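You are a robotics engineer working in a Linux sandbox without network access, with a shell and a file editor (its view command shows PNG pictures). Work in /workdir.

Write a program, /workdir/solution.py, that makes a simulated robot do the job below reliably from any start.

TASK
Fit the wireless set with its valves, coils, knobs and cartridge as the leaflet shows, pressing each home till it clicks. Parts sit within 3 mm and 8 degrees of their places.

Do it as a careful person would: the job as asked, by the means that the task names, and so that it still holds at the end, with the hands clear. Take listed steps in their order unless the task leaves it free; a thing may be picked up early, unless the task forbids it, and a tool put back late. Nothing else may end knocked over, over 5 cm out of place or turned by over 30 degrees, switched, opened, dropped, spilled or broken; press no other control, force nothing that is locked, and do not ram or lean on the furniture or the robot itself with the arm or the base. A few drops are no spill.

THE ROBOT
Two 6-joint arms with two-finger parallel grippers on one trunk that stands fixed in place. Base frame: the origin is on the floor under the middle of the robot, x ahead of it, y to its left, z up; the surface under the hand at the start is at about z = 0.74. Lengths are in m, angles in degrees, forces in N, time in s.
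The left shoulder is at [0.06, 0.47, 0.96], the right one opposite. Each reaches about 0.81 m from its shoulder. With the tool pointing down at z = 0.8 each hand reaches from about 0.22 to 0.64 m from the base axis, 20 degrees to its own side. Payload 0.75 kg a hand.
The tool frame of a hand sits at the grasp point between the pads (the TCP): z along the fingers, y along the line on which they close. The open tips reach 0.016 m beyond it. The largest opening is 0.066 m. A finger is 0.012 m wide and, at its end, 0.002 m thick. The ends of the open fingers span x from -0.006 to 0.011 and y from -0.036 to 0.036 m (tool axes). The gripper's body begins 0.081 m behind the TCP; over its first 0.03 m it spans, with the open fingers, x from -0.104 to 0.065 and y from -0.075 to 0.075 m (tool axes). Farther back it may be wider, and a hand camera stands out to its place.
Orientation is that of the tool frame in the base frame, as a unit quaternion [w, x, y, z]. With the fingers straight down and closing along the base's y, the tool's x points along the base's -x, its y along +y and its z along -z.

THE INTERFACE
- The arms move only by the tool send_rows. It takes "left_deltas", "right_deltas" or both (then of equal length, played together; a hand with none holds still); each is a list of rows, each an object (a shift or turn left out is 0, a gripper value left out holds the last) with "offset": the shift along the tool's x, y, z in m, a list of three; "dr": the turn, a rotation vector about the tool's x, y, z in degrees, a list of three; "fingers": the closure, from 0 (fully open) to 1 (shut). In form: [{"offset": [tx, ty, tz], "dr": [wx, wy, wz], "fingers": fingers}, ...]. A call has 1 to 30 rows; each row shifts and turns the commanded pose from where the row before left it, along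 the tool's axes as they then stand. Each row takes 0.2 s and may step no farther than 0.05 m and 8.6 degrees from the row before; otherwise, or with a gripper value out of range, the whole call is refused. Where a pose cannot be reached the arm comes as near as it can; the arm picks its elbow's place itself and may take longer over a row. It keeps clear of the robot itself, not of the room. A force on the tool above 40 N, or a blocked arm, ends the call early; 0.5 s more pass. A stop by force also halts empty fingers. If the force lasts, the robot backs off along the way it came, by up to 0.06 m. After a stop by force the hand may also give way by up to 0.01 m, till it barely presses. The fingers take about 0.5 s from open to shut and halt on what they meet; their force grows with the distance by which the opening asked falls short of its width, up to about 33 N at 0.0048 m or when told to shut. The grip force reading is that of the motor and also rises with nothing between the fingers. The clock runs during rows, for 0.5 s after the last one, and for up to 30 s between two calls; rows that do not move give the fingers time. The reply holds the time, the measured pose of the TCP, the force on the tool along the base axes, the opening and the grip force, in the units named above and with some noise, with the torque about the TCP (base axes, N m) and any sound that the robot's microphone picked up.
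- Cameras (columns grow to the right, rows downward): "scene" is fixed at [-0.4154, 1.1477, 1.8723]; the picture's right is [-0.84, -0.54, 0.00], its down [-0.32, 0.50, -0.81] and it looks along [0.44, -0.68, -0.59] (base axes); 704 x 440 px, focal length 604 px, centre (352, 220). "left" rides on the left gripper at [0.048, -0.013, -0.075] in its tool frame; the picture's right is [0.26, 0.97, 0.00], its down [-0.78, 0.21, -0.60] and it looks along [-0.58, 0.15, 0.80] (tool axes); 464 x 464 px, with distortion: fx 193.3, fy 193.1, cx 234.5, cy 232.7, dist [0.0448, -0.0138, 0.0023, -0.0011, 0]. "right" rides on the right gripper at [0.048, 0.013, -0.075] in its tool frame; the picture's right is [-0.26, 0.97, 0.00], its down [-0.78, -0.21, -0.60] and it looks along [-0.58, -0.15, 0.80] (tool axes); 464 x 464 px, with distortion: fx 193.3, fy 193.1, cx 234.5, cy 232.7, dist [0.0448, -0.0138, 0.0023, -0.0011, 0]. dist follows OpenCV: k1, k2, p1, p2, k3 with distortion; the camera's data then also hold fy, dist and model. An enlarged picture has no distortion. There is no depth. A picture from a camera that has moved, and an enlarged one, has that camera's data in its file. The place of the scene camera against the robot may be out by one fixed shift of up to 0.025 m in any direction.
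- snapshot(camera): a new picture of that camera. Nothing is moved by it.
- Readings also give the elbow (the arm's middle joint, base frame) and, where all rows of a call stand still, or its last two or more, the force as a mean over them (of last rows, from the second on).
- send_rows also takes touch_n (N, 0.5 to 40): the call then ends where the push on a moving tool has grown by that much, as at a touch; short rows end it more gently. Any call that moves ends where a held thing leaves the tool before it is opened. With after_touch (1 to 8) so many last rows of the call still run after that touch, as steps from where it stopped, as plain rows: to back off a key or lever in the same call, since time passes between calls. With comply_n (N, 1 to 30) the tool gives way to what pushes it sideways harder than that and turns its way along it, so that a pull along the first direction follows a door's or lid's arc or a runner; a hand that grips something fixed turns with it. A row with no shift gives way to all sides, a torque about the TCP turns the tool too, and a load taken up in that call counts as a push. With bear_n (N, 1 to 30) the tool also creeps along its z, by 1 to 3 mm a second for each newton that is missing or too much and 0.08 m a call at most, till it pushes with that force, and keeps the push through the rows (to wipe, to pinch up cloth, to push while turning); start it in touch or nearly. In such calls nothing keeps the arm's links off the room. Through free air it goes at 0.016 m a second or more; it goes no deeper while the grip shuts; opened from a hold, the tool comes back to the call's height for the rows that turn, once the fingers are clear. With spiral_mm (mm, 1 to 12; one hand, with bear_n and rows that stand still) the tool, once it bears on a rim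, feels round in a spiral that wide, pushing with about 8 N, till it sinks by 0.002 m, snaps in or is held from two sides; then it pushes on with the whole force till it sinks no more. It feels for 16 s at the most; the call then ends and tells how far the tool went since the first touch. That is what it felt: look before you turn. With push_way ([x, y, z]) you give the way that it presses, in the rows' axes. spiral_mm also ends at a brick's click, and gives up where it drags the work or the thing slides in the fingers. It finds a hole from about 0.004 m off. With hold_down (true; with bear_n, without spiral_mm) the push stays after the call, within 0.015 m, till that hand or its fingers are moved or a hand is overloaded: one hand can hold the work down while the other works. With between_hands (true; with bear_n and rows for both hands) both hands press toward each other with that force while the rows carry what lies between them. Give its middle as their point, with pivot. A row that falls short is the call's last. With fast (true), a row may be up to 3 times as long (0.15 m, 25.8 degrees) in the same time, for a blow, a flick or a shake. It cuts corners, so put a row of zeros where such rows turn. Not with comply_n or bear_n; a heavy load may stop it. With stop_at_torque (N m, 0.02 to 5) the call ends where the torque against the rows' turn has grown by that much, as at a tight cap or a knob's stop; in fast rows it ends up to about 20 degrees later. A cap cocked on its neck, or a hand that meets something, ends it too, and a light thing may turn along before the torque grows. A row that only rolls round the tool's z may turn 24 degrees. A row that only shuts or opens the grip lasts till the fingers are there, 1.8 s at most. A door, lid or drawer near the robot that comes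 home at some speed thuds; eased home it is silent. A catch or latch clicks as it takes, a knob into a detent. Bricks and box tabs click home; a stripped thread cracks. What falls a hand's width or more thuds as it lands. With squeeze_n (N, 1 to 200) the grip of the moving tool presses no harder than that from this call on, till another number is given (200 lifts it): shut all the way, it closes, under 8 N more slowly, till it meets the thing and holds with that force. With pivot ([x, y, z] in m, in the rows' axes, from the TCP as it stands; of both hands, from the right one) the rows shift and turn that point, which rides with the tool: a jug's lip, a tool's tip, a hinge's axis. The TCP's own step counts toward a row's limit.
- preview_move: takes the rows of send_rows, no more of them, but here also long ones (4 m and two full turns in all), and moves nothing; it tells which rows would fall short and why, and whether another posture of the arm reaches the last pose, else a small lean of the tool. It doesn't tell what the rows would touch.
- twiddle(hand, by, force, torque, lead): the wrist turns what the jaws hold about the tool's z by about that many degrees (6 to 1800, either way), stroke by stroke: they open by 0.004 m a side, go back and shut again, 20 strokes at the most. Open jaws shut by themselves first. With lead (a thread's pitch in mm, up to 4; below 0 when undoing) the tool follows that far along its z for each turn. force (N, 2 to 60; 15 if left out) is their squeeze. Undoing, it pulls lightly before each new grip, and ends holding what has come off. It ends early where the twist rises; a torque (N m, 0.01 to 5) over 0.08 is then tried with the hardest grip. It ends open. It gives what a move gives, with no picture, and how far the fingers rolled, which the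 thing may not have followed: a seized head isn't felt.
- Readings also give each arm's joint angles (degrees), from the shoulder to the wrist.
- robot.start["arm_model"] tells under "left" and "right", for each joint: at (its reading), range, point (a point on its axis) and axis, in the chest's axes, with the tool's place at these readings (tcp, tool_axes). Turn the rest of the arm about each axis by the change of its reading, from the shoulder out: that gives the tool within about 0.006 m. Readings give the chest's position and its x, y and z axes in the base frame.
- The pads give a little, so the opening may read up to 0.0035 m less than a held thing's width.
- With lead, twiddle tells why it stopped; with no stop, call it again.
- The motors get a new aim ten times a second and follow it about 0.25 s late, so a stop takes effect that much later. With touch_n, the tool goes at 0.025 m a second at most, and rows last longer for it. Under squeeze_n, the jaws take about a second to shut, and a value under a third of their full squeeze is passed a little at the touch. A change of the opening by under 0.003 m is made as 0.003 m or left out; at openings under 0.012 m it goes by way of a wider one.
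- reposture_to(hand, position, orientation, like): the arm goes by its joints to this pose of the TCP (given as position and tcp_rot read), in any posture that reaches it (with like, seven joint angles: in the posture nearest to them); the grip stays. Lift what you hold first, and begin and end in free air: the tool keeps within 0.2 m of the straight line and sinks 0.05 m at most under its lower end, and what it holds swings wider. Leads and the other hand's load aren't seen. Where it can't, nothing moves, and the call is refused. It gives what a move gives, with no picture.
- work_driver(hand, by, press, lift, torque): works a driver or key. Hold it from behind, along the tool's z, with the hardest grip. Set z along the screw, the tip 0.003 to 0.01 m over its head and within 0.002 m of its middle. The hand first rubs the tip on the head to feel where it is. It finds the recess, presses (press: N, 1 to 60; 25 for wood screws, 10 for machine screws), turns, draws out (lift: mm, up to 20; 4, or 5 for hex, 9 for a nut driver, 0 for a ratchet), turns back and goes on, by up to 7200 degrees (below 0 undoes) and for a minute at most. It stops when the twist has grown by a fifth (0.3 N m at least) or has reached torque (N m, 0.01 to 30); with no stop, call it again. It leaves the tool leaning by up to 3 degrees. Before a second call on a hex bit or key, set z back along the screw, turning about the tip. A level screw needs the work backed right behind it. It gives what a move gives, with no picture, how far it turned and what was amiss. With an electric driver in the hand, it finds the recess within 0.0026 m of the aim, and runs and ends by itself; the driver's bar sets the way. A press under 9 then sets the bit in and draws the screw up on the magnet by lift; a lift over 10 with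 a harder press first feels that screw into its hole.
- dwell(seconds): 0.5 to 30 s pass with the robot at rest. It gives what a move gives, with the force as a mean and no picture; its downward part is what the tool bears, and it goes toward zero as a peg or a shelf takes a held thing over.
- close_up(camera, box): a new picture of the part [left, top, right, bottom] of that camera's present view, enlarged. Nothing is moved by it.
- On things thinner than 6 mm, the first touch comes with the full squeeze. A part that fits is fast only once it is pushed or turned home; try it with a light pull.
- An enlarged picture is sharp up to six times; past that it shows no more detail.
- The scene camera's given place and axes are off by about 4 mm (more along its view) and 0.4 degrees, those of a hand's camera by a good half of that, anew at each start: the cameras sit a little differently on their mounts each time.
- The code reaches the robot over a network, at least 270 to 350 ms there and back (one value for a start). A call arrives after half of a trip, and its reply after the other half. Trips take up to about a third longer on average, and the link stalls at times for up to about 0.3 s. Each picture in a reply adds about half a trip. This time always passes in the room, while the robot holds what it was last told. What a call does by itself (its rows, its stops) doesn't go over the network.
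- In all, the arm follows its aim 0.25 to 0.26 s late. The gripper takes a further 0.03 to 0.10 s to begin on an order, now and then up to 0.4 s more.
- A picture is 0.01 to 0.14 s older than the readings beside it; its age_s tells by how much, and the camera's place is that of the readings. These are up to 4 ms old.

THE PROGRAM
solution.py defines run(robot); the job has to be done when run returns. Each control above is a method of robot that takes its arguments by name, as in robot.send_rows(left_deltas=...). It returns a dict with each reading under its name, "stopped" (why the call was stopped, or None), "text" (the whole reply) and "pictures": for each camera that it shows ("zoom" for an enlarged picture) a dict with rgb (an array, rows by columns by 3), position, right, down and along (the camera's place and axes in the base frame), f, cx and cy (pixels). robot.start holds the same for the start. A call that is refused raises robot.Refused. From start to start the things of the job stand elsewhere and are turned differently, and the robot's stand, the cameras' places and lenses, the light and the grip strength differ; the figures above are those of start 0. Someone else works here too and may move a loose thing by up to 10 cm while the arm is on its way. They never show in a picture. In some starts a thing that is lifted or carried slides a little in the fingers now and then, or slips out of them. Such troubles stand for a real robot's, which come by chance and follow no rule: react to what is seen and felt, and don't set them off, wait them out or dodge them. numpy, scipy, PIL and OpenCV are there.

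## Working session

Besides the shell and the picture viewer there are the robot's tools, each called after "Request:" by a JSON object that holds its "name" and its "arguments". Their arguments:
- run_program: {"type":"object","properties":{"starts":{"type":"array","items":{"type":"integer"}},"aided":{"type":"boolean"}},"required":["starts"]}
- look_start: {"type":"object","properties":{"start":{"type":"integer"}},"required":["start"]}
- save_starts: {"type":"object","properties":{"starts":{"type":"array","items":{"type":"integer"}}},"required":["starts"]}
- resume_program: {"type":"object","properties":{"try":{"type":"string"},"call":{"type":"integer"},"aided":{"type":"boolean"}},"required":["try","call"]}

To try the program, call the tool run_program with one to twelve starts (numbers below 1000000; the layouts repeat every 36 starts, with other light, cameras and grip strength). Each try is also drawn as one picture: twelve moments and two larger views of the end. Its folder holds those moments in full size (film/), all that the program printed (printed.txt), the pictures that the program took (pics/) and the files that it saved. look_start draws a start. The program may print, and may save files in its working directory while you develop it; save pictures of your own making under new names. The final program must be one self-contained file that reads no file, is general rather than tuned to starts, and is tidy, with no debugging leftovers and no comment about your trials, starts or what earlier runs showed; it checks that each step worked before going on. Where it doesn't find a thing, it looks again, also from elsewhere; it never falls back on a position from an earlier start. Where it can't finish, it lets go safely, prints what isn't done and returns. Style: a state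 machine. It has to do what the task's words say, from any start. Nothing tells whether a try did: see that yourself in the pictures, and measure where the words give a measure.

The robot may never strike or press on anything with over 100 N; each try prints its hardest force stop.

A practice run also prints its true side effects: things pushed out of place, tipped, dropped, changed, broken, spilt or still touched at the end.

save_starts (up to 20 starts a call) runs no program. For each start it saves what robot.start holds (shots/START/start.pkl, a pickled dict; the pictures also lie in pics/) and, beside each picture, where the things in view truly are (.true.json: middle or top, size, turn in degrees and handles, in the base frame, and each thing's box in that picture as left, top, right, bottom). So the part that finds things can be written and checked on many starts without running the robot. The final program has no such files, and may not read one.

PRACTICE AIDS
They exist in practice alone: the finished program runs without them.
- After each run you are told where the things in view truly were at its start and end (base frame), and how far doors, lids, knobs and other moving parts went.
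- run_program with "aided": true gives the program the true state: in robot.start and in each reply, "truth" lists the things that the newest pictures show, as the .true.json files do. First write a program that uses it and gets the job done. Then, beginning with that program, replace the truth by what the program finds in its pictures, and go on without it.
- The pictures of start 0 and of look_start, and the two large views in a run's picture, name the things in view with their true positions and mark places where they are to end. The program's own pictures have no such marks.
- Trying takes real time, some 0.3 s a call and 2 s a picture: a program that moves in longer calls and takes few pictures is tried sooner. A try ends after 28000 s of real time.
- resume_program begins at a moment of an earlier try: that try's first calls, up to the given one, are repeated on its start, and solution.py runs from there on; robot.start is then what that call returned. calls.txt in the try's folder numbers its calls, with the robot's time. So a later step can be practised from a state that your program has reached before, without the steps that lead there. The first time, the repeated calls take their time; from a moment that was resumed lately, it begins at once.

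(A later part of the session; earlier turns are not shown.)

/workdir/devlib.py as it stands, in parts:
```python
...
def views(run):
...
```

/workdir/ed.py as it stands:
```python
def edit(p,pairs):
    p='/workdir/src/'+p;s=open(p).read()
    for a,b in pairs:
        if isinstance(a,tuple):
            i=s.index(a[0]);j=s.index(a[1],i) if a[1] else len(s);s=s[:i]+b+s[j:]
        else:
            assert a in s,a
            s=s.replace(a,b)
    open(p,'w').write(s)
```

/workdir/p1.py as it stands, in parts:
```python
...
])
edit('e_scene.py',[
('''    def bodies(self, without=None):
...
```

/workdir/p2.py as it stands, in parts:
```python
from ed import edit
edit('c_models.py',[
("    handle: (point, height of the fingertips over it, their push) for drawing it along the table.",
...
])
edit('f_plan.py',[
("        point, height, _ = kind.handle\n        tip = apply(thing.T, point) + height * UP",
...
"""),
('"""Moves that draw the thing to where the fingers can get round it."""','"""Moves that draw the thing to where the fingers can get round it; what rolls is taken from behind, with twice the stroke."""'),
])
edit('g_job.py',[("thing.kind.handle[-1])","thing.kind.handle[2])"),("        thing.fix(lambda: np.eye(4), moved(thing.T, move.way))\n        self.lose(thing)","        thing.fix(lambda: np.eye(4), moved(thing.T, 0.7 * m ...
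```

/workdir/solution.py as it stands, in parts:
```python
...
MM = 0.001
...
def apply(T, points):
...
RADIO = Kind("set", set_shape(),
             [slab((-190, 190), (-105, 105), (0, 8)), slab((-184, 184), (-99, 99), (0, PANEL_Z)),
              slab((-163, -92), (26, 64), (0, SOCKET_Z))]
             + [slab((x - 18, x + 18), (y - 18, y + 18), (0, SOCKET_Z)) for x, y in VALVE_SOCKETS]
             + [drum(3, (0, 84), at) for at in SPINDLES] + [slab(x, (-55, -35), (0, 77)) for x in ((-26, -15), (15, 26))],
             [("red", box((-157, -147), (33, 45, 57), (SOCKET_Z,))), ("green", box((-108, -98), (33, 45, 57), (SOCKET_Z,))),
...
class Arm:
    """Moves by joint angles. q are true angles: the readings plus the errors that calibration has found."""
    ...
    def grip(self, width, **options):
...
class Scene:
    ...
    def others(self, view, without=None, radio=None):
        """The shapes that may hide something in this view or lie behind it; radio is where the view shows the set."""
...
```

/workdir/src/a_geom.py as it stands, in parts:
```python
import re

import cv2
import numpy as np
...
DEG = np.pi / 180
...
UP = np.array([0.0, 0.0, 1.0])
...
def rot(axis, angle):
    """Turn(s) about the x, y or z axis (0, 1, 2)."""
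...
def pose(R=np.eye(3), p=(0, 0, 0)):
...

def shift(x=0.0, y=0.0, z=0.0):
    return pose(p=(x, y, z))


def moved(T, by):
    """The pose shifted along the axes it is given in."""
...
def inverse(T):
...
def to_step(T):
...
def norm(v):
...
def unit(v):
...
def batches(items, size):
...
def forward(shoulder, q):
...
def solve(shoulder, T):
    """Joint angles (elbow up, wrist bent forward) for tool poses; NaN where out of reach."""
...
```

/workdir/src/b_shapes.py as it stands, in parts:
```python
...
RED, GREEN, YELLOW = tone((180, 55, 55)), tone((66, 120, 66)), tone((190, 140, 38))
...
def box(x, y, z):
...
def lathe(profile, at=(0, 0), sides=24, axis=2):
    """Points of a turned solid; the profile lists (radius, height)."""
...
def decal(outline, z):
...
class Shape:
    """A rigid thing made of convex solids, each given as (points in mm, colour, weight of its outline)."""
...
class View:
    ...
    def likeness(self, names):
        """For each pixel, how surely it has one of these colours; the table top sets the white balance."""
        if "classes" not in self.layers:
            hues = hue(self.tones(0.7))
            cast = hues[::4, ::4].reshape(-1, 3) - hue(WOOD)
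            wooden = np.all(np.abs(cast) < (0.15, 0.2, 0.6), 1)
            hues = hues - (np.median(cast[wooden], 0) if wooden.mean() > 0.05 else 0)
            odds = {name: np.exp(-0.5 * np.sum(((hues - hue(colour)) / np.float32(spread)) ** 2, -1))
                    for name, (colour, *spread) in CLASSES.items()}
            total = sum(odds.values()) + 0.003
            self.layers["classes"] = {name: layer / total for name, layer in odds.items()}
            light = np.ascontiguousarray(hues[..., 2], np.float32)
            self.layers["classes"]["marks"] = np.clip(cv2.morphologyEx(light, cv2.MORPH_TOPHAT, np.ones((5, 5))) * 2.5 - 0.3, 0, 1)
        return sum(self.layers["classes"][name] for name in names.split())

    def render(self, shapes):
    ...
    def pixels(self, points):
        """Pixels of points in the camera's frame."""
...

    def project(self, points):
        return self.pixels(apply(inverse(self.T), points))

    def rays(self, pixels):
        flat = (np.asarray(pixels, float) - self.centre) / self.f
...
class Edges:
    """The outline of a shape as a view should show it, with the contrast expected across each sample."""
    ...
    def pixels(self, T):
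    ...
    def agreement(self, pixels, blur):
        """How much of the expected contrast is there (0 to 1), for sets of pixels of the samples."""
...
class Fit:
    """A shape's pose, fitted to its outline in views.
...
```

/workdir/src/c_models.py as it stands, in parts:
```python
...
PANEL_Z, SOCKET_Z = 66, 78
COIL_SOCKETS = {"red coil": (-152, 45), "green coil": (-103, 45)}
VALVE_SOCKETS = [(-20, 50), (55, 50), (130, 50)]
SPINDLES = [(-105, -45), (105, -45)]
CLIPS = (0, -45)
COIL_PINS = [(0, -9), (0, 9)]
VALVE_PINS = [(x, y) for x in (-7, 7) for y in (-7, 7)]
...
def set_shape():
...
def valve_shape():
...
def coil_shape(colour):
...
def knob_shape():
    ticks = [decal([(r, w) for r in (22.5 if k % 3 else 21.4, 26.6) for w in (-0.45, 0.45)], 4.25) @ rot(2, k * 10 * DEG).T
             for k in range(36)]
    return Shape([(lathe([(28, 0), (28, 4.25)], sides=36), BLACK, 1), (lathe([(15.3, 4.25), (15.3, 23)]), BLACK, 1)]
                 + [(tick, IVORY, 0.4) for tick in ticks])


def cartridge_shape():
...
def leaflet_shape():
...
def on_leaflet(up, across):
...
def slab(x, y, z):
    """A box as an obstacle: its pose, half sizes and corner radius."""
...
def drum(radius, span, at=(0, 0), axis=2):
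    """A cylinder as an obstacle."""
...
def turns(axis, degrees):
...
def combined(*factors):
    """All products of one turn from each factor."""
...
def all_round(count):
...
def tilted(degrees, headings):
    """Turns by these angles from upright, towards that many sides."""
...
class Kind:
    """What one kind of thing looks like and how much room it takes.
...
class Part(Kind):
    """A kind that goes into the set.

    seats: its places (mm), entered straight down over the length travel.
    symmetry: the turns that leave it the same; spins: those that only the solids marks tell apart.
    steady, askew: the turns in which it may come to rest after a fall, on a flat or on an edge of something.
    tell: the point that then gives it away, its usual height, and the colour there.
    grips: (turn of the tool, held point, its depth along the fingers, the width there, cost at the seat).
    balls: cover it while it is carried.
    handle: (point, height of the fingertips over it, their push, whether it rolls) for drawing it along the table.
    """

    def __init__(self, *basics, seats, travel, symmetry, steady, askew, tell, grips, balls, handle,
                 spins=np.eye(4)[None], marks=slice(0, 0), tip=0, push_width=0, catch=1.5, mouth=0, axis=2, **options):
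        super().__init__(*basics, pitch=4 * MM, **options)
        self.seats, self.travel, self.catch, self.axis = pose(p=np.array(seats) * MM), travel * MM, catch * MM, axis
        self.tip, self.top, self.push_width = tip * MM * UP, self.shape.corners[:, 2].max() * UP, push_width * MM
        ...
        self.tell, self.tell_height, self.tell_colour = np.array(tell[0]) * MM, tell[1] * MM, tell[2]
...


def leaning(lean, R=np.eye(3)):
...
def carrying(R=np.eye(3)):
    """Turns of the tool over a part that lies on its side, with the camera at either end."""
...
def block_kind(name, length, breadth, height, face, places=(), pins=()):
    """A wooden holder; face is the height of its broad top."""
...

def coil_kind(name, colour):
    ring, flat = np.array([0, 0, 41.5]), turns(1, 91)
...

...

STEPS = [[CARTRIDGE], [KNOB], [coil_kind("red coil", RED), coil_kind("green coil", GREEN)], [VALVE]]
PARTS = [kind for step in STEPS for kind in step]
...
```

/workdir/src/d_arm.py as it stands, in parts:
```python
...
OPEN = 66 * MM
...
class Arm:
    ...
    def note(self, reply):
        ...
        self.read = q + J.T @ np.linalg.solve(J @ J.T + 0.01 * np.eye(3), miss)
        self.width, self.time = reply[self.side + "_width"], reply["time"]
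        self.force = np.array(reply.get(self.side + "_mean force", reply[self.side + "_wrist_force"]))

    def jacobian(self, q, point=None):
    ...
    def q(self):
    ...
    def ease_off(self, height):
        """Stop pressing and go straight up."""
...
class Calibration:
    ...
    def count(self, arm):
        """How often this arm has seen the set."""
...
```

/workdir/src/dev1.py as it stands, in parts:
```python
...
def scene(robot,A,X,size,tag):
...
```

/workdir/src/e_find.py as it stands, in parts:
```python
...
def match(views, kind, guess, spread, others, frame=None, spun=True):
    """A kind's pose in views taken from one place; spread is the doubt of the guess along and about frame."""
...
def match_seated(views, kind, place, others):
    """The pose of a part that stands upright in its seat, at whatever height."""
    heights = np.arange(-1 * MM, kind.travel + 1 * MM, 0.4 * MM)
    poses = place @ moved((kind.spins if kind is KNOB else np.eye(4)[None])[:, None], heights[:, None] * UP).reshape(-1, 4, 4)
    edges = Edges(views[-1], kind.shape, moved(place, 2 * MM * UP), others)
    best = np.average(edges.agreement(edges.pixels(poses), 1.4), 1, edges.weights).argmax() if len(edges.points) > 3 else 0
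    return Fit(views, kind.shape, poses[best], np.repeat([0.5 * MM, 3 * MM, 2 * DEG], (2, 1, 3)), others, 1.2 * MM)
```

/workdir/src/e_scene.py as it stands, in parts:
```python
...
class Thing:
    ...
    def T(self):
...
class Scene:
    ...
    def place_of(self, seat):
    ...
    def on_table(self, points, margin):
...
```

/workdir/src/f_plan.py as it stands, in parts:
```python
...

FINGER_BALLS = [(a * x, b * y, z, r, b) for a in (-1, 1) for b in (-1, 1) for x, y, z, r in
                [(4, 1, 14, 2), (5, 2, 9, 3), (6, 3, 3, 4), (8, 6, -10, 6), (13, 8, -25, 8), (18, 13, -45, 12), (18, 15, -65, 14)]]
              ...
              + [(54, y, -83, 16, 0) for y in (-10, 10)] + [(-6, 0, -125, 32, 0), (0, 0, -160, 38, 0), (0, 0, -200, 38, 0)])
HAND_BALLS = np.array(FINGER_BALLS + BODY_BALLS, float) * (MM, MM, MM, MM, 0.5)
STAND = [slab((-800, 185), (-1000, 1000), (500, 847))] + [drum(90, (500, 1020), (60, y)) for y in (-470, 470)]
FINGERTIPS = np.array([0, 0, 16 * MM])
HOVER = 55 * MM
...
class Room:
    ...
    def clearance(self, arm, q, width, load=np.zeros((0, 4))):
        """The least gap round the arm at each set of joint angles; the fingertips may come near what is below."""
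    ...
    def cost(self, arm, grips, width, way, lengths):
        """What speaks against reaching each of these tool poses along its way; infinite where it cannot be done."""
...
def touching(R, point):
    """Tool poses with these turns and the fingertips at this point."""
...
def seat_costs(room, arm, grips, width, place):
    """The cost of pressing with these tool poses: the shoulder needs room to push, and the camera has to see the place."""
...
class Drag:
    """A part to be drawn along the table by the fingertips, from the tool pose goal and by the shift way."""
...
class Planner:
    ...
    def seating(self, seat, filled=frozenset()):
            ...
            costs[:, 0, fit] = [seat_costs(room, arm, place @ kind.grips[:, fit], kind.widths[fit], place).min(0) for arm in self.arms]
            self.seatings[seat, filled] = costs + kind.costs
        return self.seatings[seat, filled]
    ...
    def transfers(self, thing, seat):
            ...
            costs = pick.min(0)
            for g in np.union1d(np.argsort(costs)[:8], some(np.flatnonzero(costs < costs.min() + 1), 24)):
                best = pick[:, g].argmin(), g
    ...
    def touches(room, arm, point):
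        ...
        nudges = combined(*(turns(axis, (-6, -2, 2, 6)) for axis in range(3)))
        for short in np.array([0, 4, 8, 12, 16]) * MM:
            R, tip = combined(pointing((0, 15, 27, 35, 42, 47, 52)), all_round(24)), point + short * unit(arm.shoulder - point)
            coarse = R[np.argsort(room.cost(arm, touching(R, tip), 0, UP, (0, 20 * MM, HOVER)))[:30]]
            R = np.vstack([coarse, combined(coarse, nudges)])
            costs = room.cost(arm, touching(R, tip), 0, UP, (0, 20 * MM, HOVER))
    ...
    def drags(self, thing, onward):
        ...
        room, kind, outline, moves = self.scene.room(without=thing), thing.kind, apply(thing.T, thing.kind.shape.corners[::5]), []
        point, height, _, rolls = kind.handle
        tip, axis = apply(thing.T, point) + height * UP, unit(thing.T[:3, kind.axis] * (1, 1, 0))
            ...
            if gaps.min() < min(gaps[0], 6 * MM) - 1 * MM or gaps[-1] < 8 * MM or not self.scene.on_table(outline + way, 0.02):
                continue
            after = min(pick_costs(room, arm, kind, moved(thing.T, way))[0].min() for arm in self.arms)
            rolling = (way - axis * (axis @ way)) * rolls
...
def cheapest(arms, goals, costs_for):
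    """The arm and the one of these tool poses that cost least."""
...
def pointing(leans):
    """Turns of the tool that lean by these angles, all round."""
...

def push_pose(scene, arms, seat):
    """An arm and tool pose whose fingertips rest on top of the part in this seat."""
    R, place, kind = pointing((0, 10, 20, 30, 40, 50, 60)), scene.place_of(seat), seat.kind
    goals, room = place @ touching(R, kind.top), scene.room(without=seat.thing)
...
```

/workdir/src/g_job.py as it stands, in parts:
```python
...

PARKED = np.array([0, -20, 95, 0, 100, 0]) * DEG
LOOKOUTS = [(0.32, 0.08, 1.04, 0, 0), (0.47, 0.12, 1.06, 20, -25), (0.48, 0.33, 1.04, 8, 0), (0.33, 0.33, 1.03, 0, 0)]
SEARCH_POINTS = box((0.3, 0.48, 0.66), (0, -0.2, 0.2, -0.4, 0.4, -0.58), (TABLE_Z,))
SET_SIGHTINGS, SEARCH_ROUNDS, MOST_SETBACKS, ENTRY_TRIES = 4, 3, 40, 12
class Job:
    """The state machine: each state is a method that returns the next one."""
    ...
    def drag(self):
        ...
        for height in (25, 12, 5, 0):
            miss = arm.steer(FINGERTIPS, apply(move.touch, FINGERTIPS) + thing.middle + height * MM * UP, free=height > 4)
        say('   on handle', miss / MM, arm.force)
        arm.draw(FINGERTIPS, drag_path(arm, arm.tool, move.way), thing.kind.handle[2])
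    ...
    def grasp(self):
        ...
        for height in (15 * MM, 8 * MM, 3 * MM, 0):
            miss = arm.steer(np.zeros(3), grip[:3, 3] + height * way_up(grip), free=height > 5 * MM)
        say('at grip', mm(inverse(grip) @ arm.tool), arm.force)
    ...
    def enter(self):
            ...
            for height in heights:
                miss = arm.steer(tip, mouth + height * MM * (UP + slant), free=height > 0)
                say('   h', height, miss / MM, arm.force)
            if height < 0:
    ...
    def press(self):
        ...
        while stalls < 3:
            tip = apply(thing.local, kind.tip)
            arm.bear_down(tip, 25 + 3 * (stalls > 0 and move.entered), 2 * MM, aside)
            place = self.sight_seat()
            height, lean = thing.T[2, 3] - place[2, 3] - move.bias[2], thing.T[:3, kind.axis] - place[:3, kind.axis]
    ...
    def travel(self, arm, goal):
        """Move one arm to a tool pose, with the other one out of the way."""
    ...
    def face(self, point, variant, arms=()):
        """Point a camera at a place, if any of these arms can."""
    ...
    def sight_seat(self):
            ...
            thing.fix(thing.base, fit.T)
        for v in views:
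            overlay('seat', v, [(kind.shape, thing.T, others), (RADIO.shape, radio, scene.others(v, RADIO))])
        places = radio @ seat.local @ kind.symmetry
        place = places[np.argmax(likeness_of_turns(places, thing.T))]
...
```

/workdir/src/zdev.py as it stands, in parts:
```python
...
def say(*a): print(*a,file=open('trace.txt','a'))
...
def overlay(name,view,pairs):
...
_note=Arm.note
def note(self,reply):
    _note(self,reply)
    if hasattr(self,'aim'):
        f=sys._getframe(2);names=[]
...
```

```bash
cd /workdir; paste /tmp/plan_old.txt /tmp/plan_new.txt | awk -F'\t' '{printf "%-42s %s\n",$1,$2}'
```

```text
0 6s                                       0 16s
1 19s                                      1 20s
2 ~Gl35:6.1 9s                             2 ~Gl35:6.1 20s
3 7s                                       3 27s
4 >Kr45:4.2 6s                             4 >Kr45:4.2 7s
5 >Rl75:6.9 >Gl90:6.9 >Vr75:6.2 12s        5 >Rl75:5.7 >Gl90:5.7 Vr60:7.0 >Vr75:3.0 25s
6 8s                                       6 15s
7 ~Vr48:5.1 12s                            7 ~Vr48:5.1 16s
8 ~Gl110:11.5 11s                          8 ~Gl110:11.5 18s
9 ~Kl70:5.6 >Vr90:3.3 14s                  9 ~Kl70:5.6 >Vr90:3.3 23s
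10 11s                                     10 19s
11 Gl59:3.1 3s                             11 Gl59:3.1 3s
12 5s                                      12 6s
13 9s                                      13 13s
14 Vr40:3.7 10s                            14 Vr40:3.7 19s
15 >Rl105:7.3 Rl59:5.3 >Vr135:4.9 13s      15 >Rl105:7.3 Rl59:5.3 27s
16 9s                                      16 20s
17 Vr60:4.7 >Vr90:5.6 11s                  17 Vr60:4.7 >Vr90:5.6 19s
18 >Rr103:5.5 Rr40:3.4 10s                 18 >Rr103:5.5 Rr40:3.4 23s
19 8s                                      19 17s
20 10s                                     20 20s
21 >Kl45:8.3 Rl66:3.4 6s                   21 >Kl45:8.3 Rl66:3.4 9s
22 6s                                      22 14s
23 10s                                     23 22s
24 ~Vr48:5.5 11s                           24 ~Vr48:5.5 21s
25 8s                                      25 13s
26 7s                                      26 16s
27 >Vr90:5.5 10s                           27 >Vr90:5.5 17s
28 5s                                      28 8s
29 >Rl86:4.7 8s                            29 >Rl86:4.7 16s
30 5s                                      30 7s
31 7s                                      31 12s
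32 ~Kl70:5.5 >Vr120:4.7 14s                32 ~Kl70:5.5 >Vr120:4.7 25s
33 4s                                      33 4s
34 7s                                      34 14s
35 7s                                      35 10s
```

```bash
cd /workdir; python3 - <<'E'
from ed import edit
edit('f_plan.py',[("np.argsort(costs)[:8], some","np.argsort(costs)[:12], some")])
edit('g_job.py',[("            miss = arm.steer(FINGERTIPS, apply(move.touch","            arm.steer(FINGERTIPS, apply(move.touch"),("say('   on handle', miss / MM","say('   on handle', arm.miss / MM"),
("            miss = arm.steer(np.zeros(3), grip[:3, 3]","            arm.steer(np.zeros(3), grip[:3, 3]"),
("                miss = arm.steer(tip, mouth","                arm.steer(tip, mouth"),("say('   h', height, miss / MM","say('   h', height, arm.miss / MM"),
("""        for v in views:
            overlay('seat', v, [(kind.shape, thing.T, others), (RADIO.shape, radio, scene.others(v, RADIO))])
""","""        [overlay('seat', v, [(kind.shape, thing.T, others), (RADIO.shape, radio, scene.others(v, RADIO))]) for v in views]
""")])
open('src/zdev.py','a').write('''_steer=Arm.steer
def steer(self,*a,**k):
    self.miss=_steer(self,*a,**k);return self.miss
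Arm.steer=steer
''')
E
cat > build.sh <<'E'
#!/bin/bash
# build.sh [final]
cd /workdir
if [ "$1" = final ]; then cat src/[a-h]_*.py | grep -vE '^\s*(say\(|overlay\(|\[overlay\(|fit and overlay\()' > ${2:-solution.py}
else cat src/[a-h]_*.py src/zdev.py > solution.py; fi
python3 -c "import ast;ast.parse(open('${2:-solution.py}').read())"
E
./build.sh final /tmp/final.py; wc /tmp/final.py; awk 'length>120' /tmp/final.py | wc -l; grep -n "say\|overlay\|mm(\|\.n\b" /tmp/final.py; python3 -c "import black" ; python3 -c "import pycodestyle"; python3 -c "import ruff"; awk 'length>120{print NR": "$0}' /tmp/final.py
```

```text
  2093  13844 111166 /tmp/final.py
49
258:             self.layers["classes"]["marks"] = np.clip(cv2.morphologyEx(light, cv2.MORPH_TOPHAT, np.ones((5, 5))) * 2.5 - 0.3, 0, 1)
490:     ticks = [decal([(r, w) for r in (22.5 if k % 3 else 21.4, 26.6) for w in (-0.45, 0.45)], 4.25) @ rot(2, k * 10 * DEG).T
516:     sections = [(17, (-6.5, 6.5), 0, 2.5), (-25, (-19, 16), 3.6, 15), (-54, (-30, 28), 6.2, 27), (-80, (-22, 22), 9, 29)]
644:                 grips=[(leaning(lean, turns(0, swing)), (-2, 0, 41.5), 10, 52, ((lean - 45) / 30) ** 2 + abs(swing) / 60)
646:                 + [(R, (-2, 0, 41.5), 10, 52, np.inf) for swing in range(-36, 37, 12) for R in carrying(turns(0, swing))]
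660:              + [drum(3, (0, 84), at) for at in SPINDLES] + [slab(x, (-55, -35), (0, 77)) for x in ((-26, -15), (15, 26))],
661:              [("red", box((-157, -147), (33, 45, 57), (SOCKET_Z,))), ("green", box((-108, -98), (33, 45, 57), (SOCKET_Z,))),
667:                [("grey brown", np.vstack([on_leaflet((35, 63, 93), (-68, -100, -150, -185)), on_leaflet((55, 66), (-25, 0, 35, 60))])),
668:                 ("white", np.vstack([on_leaflet((15,), range(-190, 200, 40)), on_leaflet((113,), (-180, -130, -70, -40, 90)),
674:           block_kind("valve block", 210, 70, 25, 25, (-75, 0, 75), VALVE_PINS), block_kind("cartridge rest", 50, 30, 12, 7)]
677:                  [("yellow", box((-10, -5, 0, 5, 10), (-1.5, 1.5), (0,))), ("grey white", box((-18, 18), (-1, 1), (1,))),
681:                  steady=np.vstack([tilted([0], 36), tilted([90], 1)]), askew=tilted([20, 50], 24), tell=((0, 0, 0), 8, "yellow"),
691:             symmetry=all_round(24), spins=pose(turns(2, range(-14, 15, 2))), marks=slice(2, 38), tell=((0, 0, 8), 10, "grey"),
693:             grips=[(leaning(lean), (0, 0, 14 + min(abs(lean), 20) / 9), 9, 30.5, ((lean - 10) / 35) ** 2) for lean in range(-20, 51, 10)]
696:             balls=[(*point[:2], 4, 7) for point in lathe([(22, 0)], sides=8)], handle=(11.5 * MM * UP, 11.5 * MM, 5, False))
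701:              range(0, 360, 10), count=3, lying=combined(turns(1, 86), turns(2, (0, 30, 60))), seats=[(*at, SOCKET_Z) for at in VALVE_SOCKETS],
702:              travel=11.3, tip=-11.3, push_width=8, catch=1.8, mouth=2.1, symmetry=all_round(4), spins=pose(turns(2, range(-48, 45, 6))), marks=slice(0, 4),
703:              steady=np.vstack([tilted([0], 1), tilted([86], 36)]), askew=tilted([35, 62, 110], 24), tell=((0, 0, 11), 17, "brown"),
708:              balls=[(0, 0, -3, 11), (0, 0, 12, 16), (0, 0, 50, 19), (0, 0, 73, 15)], handle=(53 * MM * UP, 19 * MM, 3, True))
857:         aims = solve(self.shoulder, moved(forward(self.shoulder, self.aim), np.outer(np.arange(1, rows + 1) / rows, by)))
887:         astray = np.r_[(apply(keep, point) - apply(self.tool, point)) * (1, 1, 0), to_step(keep @ inverse(self.tool))[3:]]
1081:     poses = place @ moved((kind.spins if kind is KNOB else np.eye(4)[None])[:, None], heights[:, None] * UP).reshape(-1, 4, 4)
1083:     best = np.average(edges.agreement(edges.pixels(poses), 1.4), 1, edges.weights).argmax() if len(edges.points) > 3 else 0
1114:         inside = np.abs(apply(inverse(other.T), self.middle) - other.kind.middle) < np.ptp(other.kind.shape.corners, axis=0) / 2
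1264:             fit = max(fit, match([view], thing.kind, thing.T, (9, 9, 10, 20, 20, 10), self.others(view, thing)), key=merit)
1321:             points += [point for point in line[1:][near[1:] & ~near[:-1]] if self.on_table(point[None], 0) and ray[2] < -0.3]
1349:                 [(4, 1, 14, 2), (5, 2, 9, 3), (6, 3, 3, 4), (8, 6, -10, 6), (13, 8, -25, 8), (18, 13, -45, 12), (18, 15, -65, 14)]]
1352:               + [(54, y, -83, 16, 0) for y in (-10, 10)] + [(-6, 0, -125, 32, 0), (0, 0, -160, 38, 0), (0, 0, -200, 38, 0)])
1398:         gap = [self.clearance(arm, *batch) for batch in zip(batches(q[usable].reshape(-1, 6), 1500), batches(widths, 1500))]
1429:     roomy, tight = (room.cost(arm, grips, widths + 2 * slack, way, (0, 12 * MM, 30 * MM, HOVER)) for slack in (9 * MM, 4 * MM))
1472:     """The cost of pressing with these tool poses: the shoulder needs room to push, and the camera has to see the place."""
1478:     cost[usable] += np.clip((shoulder - 59 * DEG) / (4 * DEG), 0, None) ** 2 + 4 * (room.gaps(lines) < 0).any(0).mean((1, 2))
1517:             room, kind, place = self.scene.room(without=self.things, filled=filled), seat.kind, self.scene.place_of(seat)
1519:             costs[:, 0, fit] = [seat_costs(room, arm, place @ kind.grips[:, fit], kind.widths[fit], place).min(0) for arm in self.arms]
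1541:             change = np.array([np.minimum(1 - turn, 0.1) * 8 if arm is begun.arm else np.ones_like(turn) for arm in self.arms])
1589:             R, tip = combined(pointing((0, 15, 27, 35, 42, 47, 52)), all_round(24)), point + short * unit(arm.shoulder - point)
1598:         """Moves that draw the thing to where the fingers can get round it; what rolls is taken from behind, with twice the stroke."""
1599:         room, kind, outline, moves = self.scene.room(without=thing), thing.kind, apply(thing.T, thing.kind.shape.corners[::5]), []
1605:         for way in (all_round(18)[:, None, 0] * np.array([0.024 if rolls else 0.035, 0.07, 0.11, 0.17])[:, None]).reshape(-1, 3):
1607:             if gaps.min() < min(gaps[0], 6 * MM) - 1 * MM or gaps[-1] < 8 * MM or not self.scene.on_table(outline + way, 0.02):
1617:                 moves.append(Drag(effort + costs.min() + after + onward, thing, arm, goals[costs.argmin()], way + rolling))
1638:     return cheapest(arms, goals, lambda arm: room.cost(arm, goals, OPEN, UP, (-0.07, 0, 0.02)) + norm(goals[:, :3, 2] - wish)
1718:         if calibration.count(arm) < SET_SIGHTINGS and self.face(apply(calibration.T, PANEL_Z * MM * UP), variant, [arm]):
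1848:             tip, mouth = apply(thing.local, kind.tip), apply(place, kind.tip) + kind.travel * UP + move.bias - move.drift
1864:         """Take the part off the rim; the height at which it seemed to rest there tells how far its depth is misjudged."""
1870:         self.arm.ease_off(max(0, move.radio[2, 3] + move.seat.local[2, 3] + self.held.kind.travel - self.held.T[2, 3]) + 14 * MM)
2051:             fit = max(fit, match([view], kind, thing.T, (9, 3, 9, 8, 20, 8), others, frame, kind is not VALVE), key=merit)
2067:         if kind is VALVE and (pins < 0.3 or in_sight < 8) and thing.T[2, 3] > (radio @ seat.local)[2, 3] + kind.travel + 4 * MM:
2084:             fit = max(fit, match(views[::-1], kind, radio @ thing.local, (1.5, 1.5, 4, 4, 4, 2), others, place), key=merit)Traceback (most recent call last):
  File "<string>", line 1, in <module>
    import black
ModuleNotFoundError: No module named 'black'
Traceback (most recent call last):
  File "<string>", line 1, in <module>
    import pycodestyle
ModuleNotFoundError: No module named 'pycodestyle'
Traceback (most recent call last):
  File "<string>", line 1, in <module>
    import ruff
ModuleNotFoundError: No module named 'ruff'
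```

```bash
cd /workdir; cp -r src /tmp/src_before_tidy; python3 - <<'E'
from ed import edit
edit('a_geom.py',[('''import re

import cv2''','''"""Fits a wireless set as its leaflet shows: the cartridge, the two knobs, the two coils, then the three valves.

The hand cameras find the set, the parts and whatever is in the way by their colours, and measure them by fitting
the outlines of small solid models. Sightings of the set also calibrate the joints and the cameras. A planner picks
the arm and the grip for each part, and moves the part to a better spot first where no grip suits its seat. Each part
is aimed at its seat by eye and pressed till it clicks. The state machine that does all this is the class Job.

Poses are 4 x 4 matrices, lengths are in metres and angles in radians, unless a table or a docstring says otherwise.
"""
import re

import cv2'''),
('''def shift(x=0.0, y=0.0, z=0.0):
    return pose(p=(x, y, z))


''','')])
edit('b_shapes.py',[('''            light = np.ascontiguousarray(hues[..., 2], np.float32)
            self.layers["classes"]["marks"] = np.clip(cv2.morphologyEx(light, cv2.MORPH_TOPHAT, np.ones((5, 5))) * 2.5 - 0.3, 0, 1)
''','''            light = np.ascontiguousarray(hues[..., 2], np.float32)
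            fine_lines = cv2.morphologyEx(light, cv2.MORPH_TOPHAT, np.ones((5, 5)))
            self.layers["classes"]["marks"] = np.clip(2.5 * fine_lines - 0.3, 0, 1)
''')])
edit('c_models.py',[(('    ticks = [decal','    return Shape([(lathe([(28'),'''    long, short = (decal([(r, w) for r in (inner, 26.6) for w in (-0.45, 0.45)], 4.25) for inner in (21.4, 22.5))
    ticks = [(short if k % 3 else long) @ rot(2, k * 10 * DEG).T for k in range(36)]
'''),
('''    sections = [(17, (-6.5, 6.5), 0, 2.5), (-25, (-19, 16), 3.6, 15), (-54, (-30, 28), 6.2, 27), (-80, (-22, 22), 9, 29)]
''','''    sections = [(17, (-6.5, 6.5), 0, 2.5), (-25, (-19, 16), 3.6, 15),
                (-54, (-30, 28), 6.2, 27), (-80, (-22, 22), 9, 29)]
'''),
('''    seats: its places (mm), entered straight down over the length travel.
''','''    seats: its places (mm), entered straight down over the length travel, with the height tip of the part first.
    catch: how far aside it may land and still go in; mouth: how deep it sinks before the seat resists.
    axis: the one that has to keep its direction; push_width: the opening for pushing it home from above.
'''),
(('def coil_kind(name, colour):','STEPS = '),'''def coil_kind(name, colour, colour_class):
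    ring, flat, held = np.array([0, 0, 41.5]), turns(1, 91), (-2, 0, 41.5)
    seating = [(leaning(lean, turns(0, swing)), held, 10, 52, ((lean - 45) / 30) ** 2 + abs(swing) / 60)
               for lean in (10, 25, 40, 50, 60, 70) for swing in range(-36, 37, 18)]
    across_ring = [(R, held, 10, 52, np.inf) for swing in range(-36, 37, 12) for R in carrying(turns(0, swing))]
    by_wall = [(R, ring + turns(0, swing) @ (-2, 19, 0), 11, 16, np.inf)
               for swing in range(-30, 211, 15) for R in carrying(turns(0, swing))]
    by_plug = [(R, (-1, 0, 8), 10, 32, np.inf) for R in carrying()]
    by_faces = [(R, ring - 17 * R[:, 2], 6, 17, np.inf) for R in carrying(turns(2, 90))]
    return Part(
        name, coil_shape(colour),
        bulk=[drum(26.8, (-9, 9), (0, 41.5), 0), slab((-8, 8), (-16, 16), (-8, 16))],
        probes=[(colour_class, lathe([(20, 0)], (0, 41.5), 12, 0)), ("grey", box((-3,), (-10, 0, 10), (4, 10))),
                ("wood pine", lathe([(37, 0)], (0, 41.5), 10, 0)[:5])],
        headings=range(0, 360, 12), lying=flat,
        seats=[(*COIL_SOCKETS[name], SOCKET_Z)], travel=11.3, tip=-11.3, symmetry=turns(2, (0, 180)),
        spins=pose(turns(0, range(0, 360, 4)), ring * MM) @ pose(p=-ring * MM), marks=slice(0, 3),
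        steady=combined(all_round(30), [flat, turns(0, 74.5)]),
        askew=combined(all_round(18), turns(1, (25, 58)), all_round(6), flat), tell=(ring, 12, colour_class),
        grips=seating + across_ring + by_wall + by_plug + by_faces, handle=(ring * MM, 3.5 * MM, 2, False),
        balls=[(0, y, z, 12) for y, z in ((-8, 0), (8, 0), (-14, 30), (14, 30), (-14, 52), (14, 52))])


RADIO = Kind(
    "set", set_shape(),
    bulk=[slab((-190, 190), (-105, 105), (0, 8)), slab((-184, 184), (-99, 99), (0, PANEL_Z)),
          slab((-163, -92), (26, 64), (0, SOCKET_Z))]
    + [slab((x - 18, x + 18), (y - 18, y + 18), (0, SOCKET_Z)) for x, y in VALVE_SOCKETS]
    + [drum(3, (0, 84), at) for at in SPINDLES] + [slab(x, (-55, -35), (0, 77)) for x in ((-26, -15), (15, 26))],
    probes=[("red", box((-157, -147), (33, 45, 57), (SOCKET_Z,))),
            ("green", box((-108, -98), (33, 45, 57), (SOCKET_Z,))),
            ("white", box((-30, -10, 45, 65, 120, 140), (38, 62), (SOCKET_Z,))),
            ("grey", box((-160, -65, 17, 92, 163), (-70, 5, 80), (PANEL_Z,)))],
    headings=range(0, 360, 3), pitch=6 * MM)

LEAFLET = Kind(
    "leaflet", leaflet_shape(),
    bulk=[(pose(rot(1, 28 * DEG), np.array([141, 0, 95]) * MM), np.array([80, 212, 150]) * MM, 0.0)],
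    probes=[("grey brown", np.vstack([on_leaflet((35, 63, 93), (-68, -100, -150, -185)),
                                      on_leaflet((55, 66), (-25, 0, 35, 60))])),
            ("white", np.vstack([on_leaflet((15,), range(-190, 200, 40)),
                                 on_leaflet((113,), (-180, -130, -70, -40, 90)),
                                 on_leaflet((150, 228), (120, 150, 185)), on_leaflet((35, 90), (-50, -203))])),
            ("grey brown", np.vstack([on_leaflet((188,), (120, 150, 180)), on_leaflet((160, 205), (20, 55, 85))]))],
    headings=range(-18, 19, 3))

BLOCKS = [block_kind("coil block", 150, 80, 25, 25, (-35, 35), COIL_PINS),
          block_kind("valve block", 210, 70, 25, 25, (-75, 0, 75), VALVE_PINS),
          block_kind("cartridge rest", 50, 30, 12, 7)]

CARTRIDGE = Part(
    "cartridge", cartridge_shape(),
    bulk=[drum(6, (-23, 23), axis=0)],
    probes=[("yellow", box((-10, -5, 0, 5, 10), (-1.5, 1.5), (0,))), ("grey white", box((-18, 18), (-1, 1), (1,))),
            ("wood pine", box((-18, 0, 18), (-14, 14), (0,)))],
    headings=range(0, 180, 10),
    seats=[(*CLIPS, 76)], travel=6.3, push_width=4, catch=1.1, axis=0,
    symmetry=combined(turns(2, (0, 180)), turns(0, range(0, 360, 15))),
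    steady=np.vstack([tilted([0], 36), tilted([90], 1)]), askew=tilted([20, 50], 24), tell=((0, 0, 0), 8, "yellow"),
    grips=[(leaning(lean), (0, 0, 0), 12.5, 11, abs(lean + 15) / 40) for lean in (-25, -15, 0, 15, 25)]
    + [(leaning(lean), (0, 0, 0), 14, 11, np.inf) for lean in (-35, 40)]
    + [(leaning(lean), (0, 0, 0), 10, 11, np.inf) for lean in (-60, 60)],
    balls=[(x, 0, 0, 6) for x in (-18, 0, 18)], handle=(np.zeros(3), 5.5 * MM, 4, True))

KNOB = Part(
    "knob", knob_shape(), count=2,
    bulk=[drum(28, (0, 4)), drum(15.5, (0, 23))],
    probes=[("grey white", np.vstack([lathe([(r, 4)], sides=r // 2) for r in (10, 20)])),
            ("wood pine", lathe([(37, 2)], sides=14))],
    headings=[0],
    seats=[(*at, 69) for at in SPINDLES], travel=14,
    symmetry=all_round(24), spins=pose(turns(2, range(-14, 15, 2))), marks=slice(2, 38),
    steady=np.vstack([tilted([0, 180], 1), tilted([124], 24)]), askew=tilted([20, 45, 80, 155], 12),
    tell=((0, 0, 8), 10, "grey"),
    grips=[(leaning(lean), (0, 0, 14 + min(abs(lean), 20) / 9), 9, 30.5, ((lean - 10) / 35) ** 2)
           for lean in range(-20, 51, 10)]
    + [(leaning(lean), (0, 0, 17), 11, 30.5, np.inf) for lean in range(-45, 56, 10)]
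    + [(leaning(side * lean), (0, 0, 2), 9, 56, np.inf) for lean in range(70, 151, 20) for side in (-1, 1)],
    balls=[(*point[:2], 4, 7) for point in lathe([(22, 0)], sides=8)], handle=(11.5 * MM * UP, 11.5 * MM, 5, False))

VALVE = Part(
    "valve", valve_shape(), count=3,
    bulk=[drum(10, (-12, 0)), drum(15, (0, 84)), drum(19, (42, 64))],
    probes=[("brown", box((0,), (-7, 0, 7), (5, 10, 16))), ("grey white", box((0,), (-6, 6), (32, 43, 54, 65, 76))),
            ("wood pine", box((8,), (-31, 31), (5, 30, 55, 80)))],
    headings=range(0, 360, 10), lying=combined(turns(1, 86), turns(2, (0, 30, 60))),
    seats=[(*at, SOCKET_Z) for at in VALVE_SOCKETS], travel=11.3, tip=-11.3, push_width=8, catch=1.8, mouth=2.1,
    symmetry=all_round(4), spins=pose(turns(2, range(-48, 45, 6))), marks=slice(0, 4),
    steady=np.vstack([tilted([0], 1), tilted([86], 36)]), askew=tilted([35, 62, 110], 24),
    tell=((0, 0, 11), 17, "brown"),
    grips=[(leaning(lean, turns(2, spin)), (0, 0, 53), 6, 38, ((lean - 50) / 22) ** 2)
           for lean in (40, 50, 60, 70) for spin in range(0, 90, 10)]
    + [(R, (0, 0, z), 8, width, np.inf) for z, width in ((53, 38), (12, 30), (32, 31))
       for spin in range(0, 90, 15) for R in carrying(turns(2, spin))],
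    balls=[(0, 0, -3, 11), (0, 0, 12, 16), (0, 0, 50, 19), (0, 0, 73, 15)], handle=(53 * MM * UP, 19 * MM, 3, True))

'''),
('[coil_kind("red coil", RED), coil_kind("green coil", GREEN)]','[coil_kind("red coil", RED, "red"), coil_kind("green coil", GREEN, "green")]')])
edit('d_arm.py',[('''        aims = solve(self.shoulder, moved(forward(self.shoulder, self.aim), np.outer(np.arange(1, rows + 1) / rows, by)))
''','''        shifts = np.linspace(0, by, rows + 1)[1:]
        aims = solve(self.shoulder, moved(forward(self.shoulder, self.aim), shifts))
'''),
('''        astray = np.r_[(apply(keep, point) - apply(self.tool, point)) * (1, 1, 0), to_step(keep @ inverse(self.tool))[3:]]
''','''        aside = (apply(keep, point) - apply(self.tool, point)) * (1, 1, 0)
        astray = np.r_[aside, to_step(keep @ inverse(self.tool))[3:]]
''')])
edit('e_find.py',[(('    heights = np.arange(-1 * MM, kind.travel','    return Fit(views, kind.shape, poses[best]'),
'''    heights = np.arange(-1 * MM, kind.travel + 1 * MM, 0.4 * MM)
    spins = kind.spins if kind is KNOB else np.eye(4)[None]
    poses = place @ moved(spins[:, None], heights[:, None] * UP).reshape(-1, 4, 4)
    edges, best = Edges(views[-1], kind.shape, moved(place, 2 * MM * UP), others), 0
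    if len(edges.points) > 3:
        best = np.average(edges.agreement(edges.pixels(poses), 1.4), 1, edges.weights).argmax()
''')])
edit('e_scene.py',[('''        inside = np.abs(apply(inverse(other.T), self.middle) - other.kind.middle) < np.ptp(other.kind.shape.corners, axis=0) / 2
''','''        offset = apply(inverse(other.T), self.middle) - other.kind.middle
        inside = np.abs(offset) < np.ptp(other.kind.shape.corners, axis=0) / 2
'''),
('''            fit = max(fit, match([view], thing.kind, thing.T, (9, 9, 10, 20, 20, 10), self.others(view, thing)), key=merit)
''','''            askew = match([view], thing.kind, thing.T, (9, 9, 10, 20, 20, 10), self.others(view, thing))
            fit = max(fit, askew, key=merit)
'''),
('''            points += [point for point in line[1:][near[1:] & ~near[:-1]] if self.on_table(point[None], 0) and ray[2] < -0.3]
''','''            if ray[2] < -0.3:
                points += [point for point in line[1:][near[1:] & ~near[:-1]] if self.on_table(point[None], 0)]
''')])
edit('f_plan.py',[(('FINGER_BALLS = ','HAND_BALLS = '),
'''# Balls that cover the hand: x, y, z and radius in mm, and the side with whose finger the ball moves.
FINGER_BALLS = [(a * x, b * y, z, r, b) for a in (-1, 1) for b in (-1, 1)
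                for x, y, z, r in [(4, 1, 14, 2), (5, 2, 9, 3), (6, 3, 3, 4), (8, 6, -10, 6),
                                   (13, 8, -25, 8), (18, 13, -45, 12), (18, 15, -65, 14)]]
BODY_BALLS = ([(x, y, -93, 13, 0) for x in (-10, 10) for y in (-64, -35, 0, 35, 64)]
              + [(x, y, z, 14, 0) for x, z in ((-64, -122), (-92, -118), (-98, -130), (-72, -138)) for y in (-13, 13)]
              + [(54, y, -83, 16, 0) for y in (-10, 10)]
              + [(-6, 0, -125, 32, 0), (0, 0, -160, 38, 0), (0, 0, -200, 38, 0)])
'''),
('''        gap = [self.clearance(arm, *batch) for batch in zip(batches(q[usable].reshape(-1, 6), 1500), batches(widths, 1500))]
        gap = np.concatenate(gap).reshape(-1, len(lengths)).min(1)
''','''        lots = zip(batches(q[usable].reshape(-1, 6), 1500), batches(widths, 1500))
        gap = np.concatenate([self.clearance(arm, *lot) for lot in lots]).reshape(-1, len(lengths)).min(1)
'''),
('''    roomy, tight = (room.cost(arm, grips, widths + 2 * slack, way, (0, 12 * MM, 30 * MM, HOVER)) for slack in (9 * MM, 4 * MM))
''','''    roomy, tight = (room.cost(arm, grips, widths + 2 * slack, way, (0, 12 * MM, 30 * MM, HOVER))
                    for slack in (9 * MM, 4 * MM))
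'''),
('"""The cost of pressing with these tool poses: the shoulder needs room to push, and the camera has to see the place."""','"""The cost of pressing with these tool poses: the shoulder needs room to push, the camera a clear sight."""'),
('''    cost[usable] += np.clip((shoulder - 59 * DEG) / (4 * DEG), 0, None) ** 2 + 4 * (room.gaps(lines) < 0).any(0).mean((1, 2))
''','''    blocked = (room.gaps(lines) < 0).any(0).mean((1, 2))
    cost[usable] += np.clip((shoulder - 59 * DEG) / (4 * DEG), 0, None) ** 2 + 4 * blocked
'''),
(('            room, kind, place = self.scene.room(without=self.things, filled','            self.seatings[seat, filled] = costs'),
'''            room = self.scene.room(without=self.things, filled=filled)
            kind, place = seat.kind, self.scene.place_of(seat)
            costs, fit = np.full((len(self.arms), 1, len(kind.costs)), np.inf), np.isfinite(kind.costs)
            costs[:, 0, fit] = [seat_costs(room, arm, place @ kind.grips[:, fit], kind.widths[fit], place).min(0)
                                for arm in self.arms]
'''),
('''            change = np.array([np.minimum(1 - turn, 0.1) * 8 if arm is begun.arm else np.ones_like(turn) for arm in self.arms])
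''','''            change = np.array([np.where(arm is begun.arm, np.minimum(1 - turn, 0.1) * 8, 1) for arm in self.arms])
'''),
('''        for short in np.array([0, 4, 8, 12, 16]) * MM:
            R, tip = combined(pointing((0, 15, 27, 35, 42, 47, 52)), all_round(24)), point + short * unit(arm.shoulder - point)
            coarse = R[np.argsort(room.cost(arm, touching(R, tip), 0, UP, (0, 20 * MM, HOVER)))[:30]]
''','''        every = combined(pointing((0, 15, 27, 35, 42, 47, 52)), all_round(24))
        for short in np.array([0, 4, 8, 12, 16]) * MM:
            tip = point + short * unit(arm.shoulder - point)
            coarse = every[np.argsort(room.cost(arm, touching(every, tip), 0, UP, (0, 20 * MM, HOVER)))[:30]]
'''),
(('        """Moves that draw the thing to where','        point, height, _, rolls'),'''        """Moves that draw the thing to where the fingers can get round it.

        What rolls is touched on its back slope and needs twice the stroke.
        """
        room, kind, moves = self.scene.room(without=thing), thing.kind, []
        outline = apply(thing.T, kind.shape.corners[::5])
'''),
(('        for way in (all_round(18)','                continue\n            after'),'''        lengths = np.array([0.024 if rolls else 0.035, 0.07, 0.11, 0.17])
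        for way in (all_round(18)[:, None, 0] * lengths[:, None]).reshape(-1, 3):
            gaps = room.gaps(outline + np.linspace(0, way, 9)[:, None]).min(1)
            clear = gaps.min() >= min(gaps[0], 6 * MM) - 1 * MM and gaps[-1] >= 8 * MM
            if not clear or not self.scene.on_table(outline + way, 0.02):
'''),
('''                moves.append(Drag(effort + costs.min() + after + onward, thing, arm, goals[costs.argmin()], way + rolling))
''','''                total = effort + costs.min() + after + onward
                moves.append(Drag(total, thing, arm, goals[costs.argmin()], way + rolling))
'''),
(('    return cheapest(arms, goals, lambda arm: room.cost(arm, goals, OPEN','\n\ndef push_pose'),'''    costs = norm(goals[:, :3, 2] - wish) + norm(goals[:, :3, 3] - point)
    return cheapest(arms, goals, lambda arm: costs + room.cost(arm, goals, OPEN, UP, (-0.07, 0, 0.02))
                    + 0.1 * np.nan_to_num(norm(solve(arm.shoulder, goals) - PARKED)))
'''),
('FINGERTIPS = np.array','PARKED = np.array([0, -20, 95, 0, 100, 0]) * DEG\nFINGERTIPS = np.array')])
edit('g_job.py',[('PARKED = np.array([0, -20, 95, 0, 100, 0]) * DEG\nLOOKOUTS','# Tool poses of the left arm for the first look round: x, y and z in m, lean and heading in degrees.\nLOOKOUTS'),
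('''        if calibration.count(arm) < SET_SIGHTINGS and self.face(apply(calibration.T, PANEL_Z * MM * UP), variant, [arm]):
''','''        panel = apply(calibration.T, PANEL_Z * MM * UP)
        if calibration.count(arm) < SET_SIGHTINGS and self.face(panel, variant, [arm]):
'''),
('''            tip, mouth = apply(thing.local, kind.tip), apply(place, kind.tip) + kind.travel * UP + move.bias - move.drift
''','''            tip = apply(thing.local, kind.tip)
            mouth = apply(place, kind.tip) + kind.travel * UP + move.bias - move.drift
'''),
('"""Take the part off the rim; the height at which it seemed to rest there tells how far its depth is misjudged."""','"""Take the part off the rim; the height at which it seemed to rest there tells how its depth is misjudged."""'),
('''        self.arm.ease_off(max(0, move.radio[2, 3] + move.seat.local[2, 3] + self.held.kind.travel - self.held.T[2, 3]) + 14 * MM)
''','''        sunk = move.radio[2, 3] + move.seat.local[2, 3] + self.held.kind.travel - self.held.T[2, 3]
        self.arm.ease_off(max(0, sunk) + 14 * MM)
'''),
('''            fit = max(fit, match([view], kind, thing.T, (9, 3, 9, 8, 20, 8), others, frame, kind is not VALVE), key=merit)
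''','''            slid = match([view], kind, thing.T, (9, 3, 9, 8, 20, 8), others, frame, kind is not VALVE)
            fit = max(fit, slid, key=merit)
'''),
('''        if kind is VALVE and (pins < 0.3 or in_sight < 8) and thing.T[2, 3] > (radio @ seat.local)[2, 3] + kind.travel + 4 * MM:
''','''        aloft = thing.T[2, 3] > (radio @ seat.local)[2, 3] + kind.travel + 4 * MM
        if kind is VALVE and aloft and (pins < 0.3 or in_sight < 8):
'''),
('''            fit = max(fit, match(views[::-1], kind, radio @ thing.local, (1.5, 1.5, 4, 4, 4, 2), others, place), key=merit)
''','''            askew = match(views[::-1], kind, radio @ thing.local, (1.5, 1.5, 4, 4, 4, 2), others, place)
            fit = max(fit, askew, key=merit)
''')])
E
grep -q "def shift" devlib.py || echo 'def shift(x=0.0,y=0.0,z=0.0): return pose(p=(x,y,z))' >> devlib.py
./build.sh final /tmp/final.py; awk 'length>120{print NR": "$0}' /tmp/final.py; grep -n "shift(" /tmp/final.py
cat > lint.py <<'E'
# poor man's lint: unused names / undefined globals / unused locals in the final file
import ast,sys,re,builtins,symtable
src=open(sys.argv[1]).read();tree=ast.parse(src)
words=re.findall(r'\w+',src);from collections import Counter;C=Counter(words)
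for n in ast.walk(tree):
    if isinstance(n,(ast.FunctionDef,ast.ClassDef)) and C[n.name]<2: print('unused def',n.name)
    if isinstance(n,ast.Attribute) and isinstance(n.ctx,ast.Store) and not any(isinstance(m,ast.Attribute) and m.attr==n.attr and isinstance(m.ctx,ast.Load) for m in ast.walk(tree)): print('attr never read',n.attr)
    if isinstance(n,ast.FunctionDef):
        st={m.id for m in ast.walk(n) if isinstance(m,ast.Name) and isinstance(m.ctx,ast.Store)}|{a.arg for a in n.args.args+n.args.kwonlyargs};ld={m.id for m in ast.walk(n) if isinstance(m,ast.Name) and isinstance(m.ctx,ast.Load)}
        for v in st-ld-{'_','self'}: print('unused local',n.name,v)
top=symtable.symtable(src,'f','exec');G={s.get_name() for s in top.get_symbols() if s.is_assigned() or s.is_imported() or s.is_namespace()}
for g in G:
    if C[g]<2: print('unused global',g)
def walk(t):
    for s in t.get_symbols():
        if s.is_global() and s.get_name() not in G and not hasattr(builtins,s.get_name()): print('UNDEFINED',s.get_name(),t.get_name())
    for c in t.get_children(): walk(c)
walk(top)
E
python3 lint.py /tmp/final.py
python3 - <<'E'
import glob,numpy as np
def load(d):
    g={}
    exec(''.join(open(f).read() for f in sorted(glob.glob(d+'/[a-h]_*.py'))),g);return g
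A,B=load('/tmp/src_before_tidy'),load('/workdir/src')
def same(a,b):
    if hasattr(a,'__dict__') and not isinstance(a,np.ndarray): return all(same(v,vars(b)[k]) or print('diff',k) for k,v in vars(a).items())
    if isinstance(a,(list,tuple)): return len(a)==len(b) and all(same(x,y) for x,y in zip(a,b))
    return np.array_equal(a,b)
print([same(a,b) for a,b in zip(A['KINDS'],B['KINDS'])],same(A['HAND_BALLS'],B['HAND_BALLS']))
E
```

```text
unused def project
attr never read force
attr never read time
[True, True, True, True, True, True, True, True, True, True] True
```

```bash
cd /workdir; python3 - <<'E'
from ed import edit
edit('b_shapes.py',[('''    def project(self, points):
        return self.pixels(apply(inverse(self.T), points))

''','')])
edit('d_arm.py',[('''        self.width, self.time = reply[self.side + "_width"], reply["time"]
        self.force = np.array(reply.get(self.side + "_mean force", reply[self.side + "_wrist_force"]))
''','''        self.width = reply[self.side + "_width"]
''')])
edit('zdev.py',[('''    _note(self,reply)
''','''    _note(self,reply);self.time=reply['time'];self.force=np.array(reply.get(self.side + "_mean force", reply[self.side + "_wrist_force"]))
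''')])
E
echo 'View.project=lambda self,points: self.pixels(apply(inverse(self.T), points))' >> devlib.py
./build.sh final /tmp/final.py; python3 lint.py /tmp/final.py; ./build.sh; rm -rf runs/00* runs/01[0-2]* runs/01[4-9]* runs/02* 2>/dev/null; du -sh runs
```

```text
9.3G	runs
```

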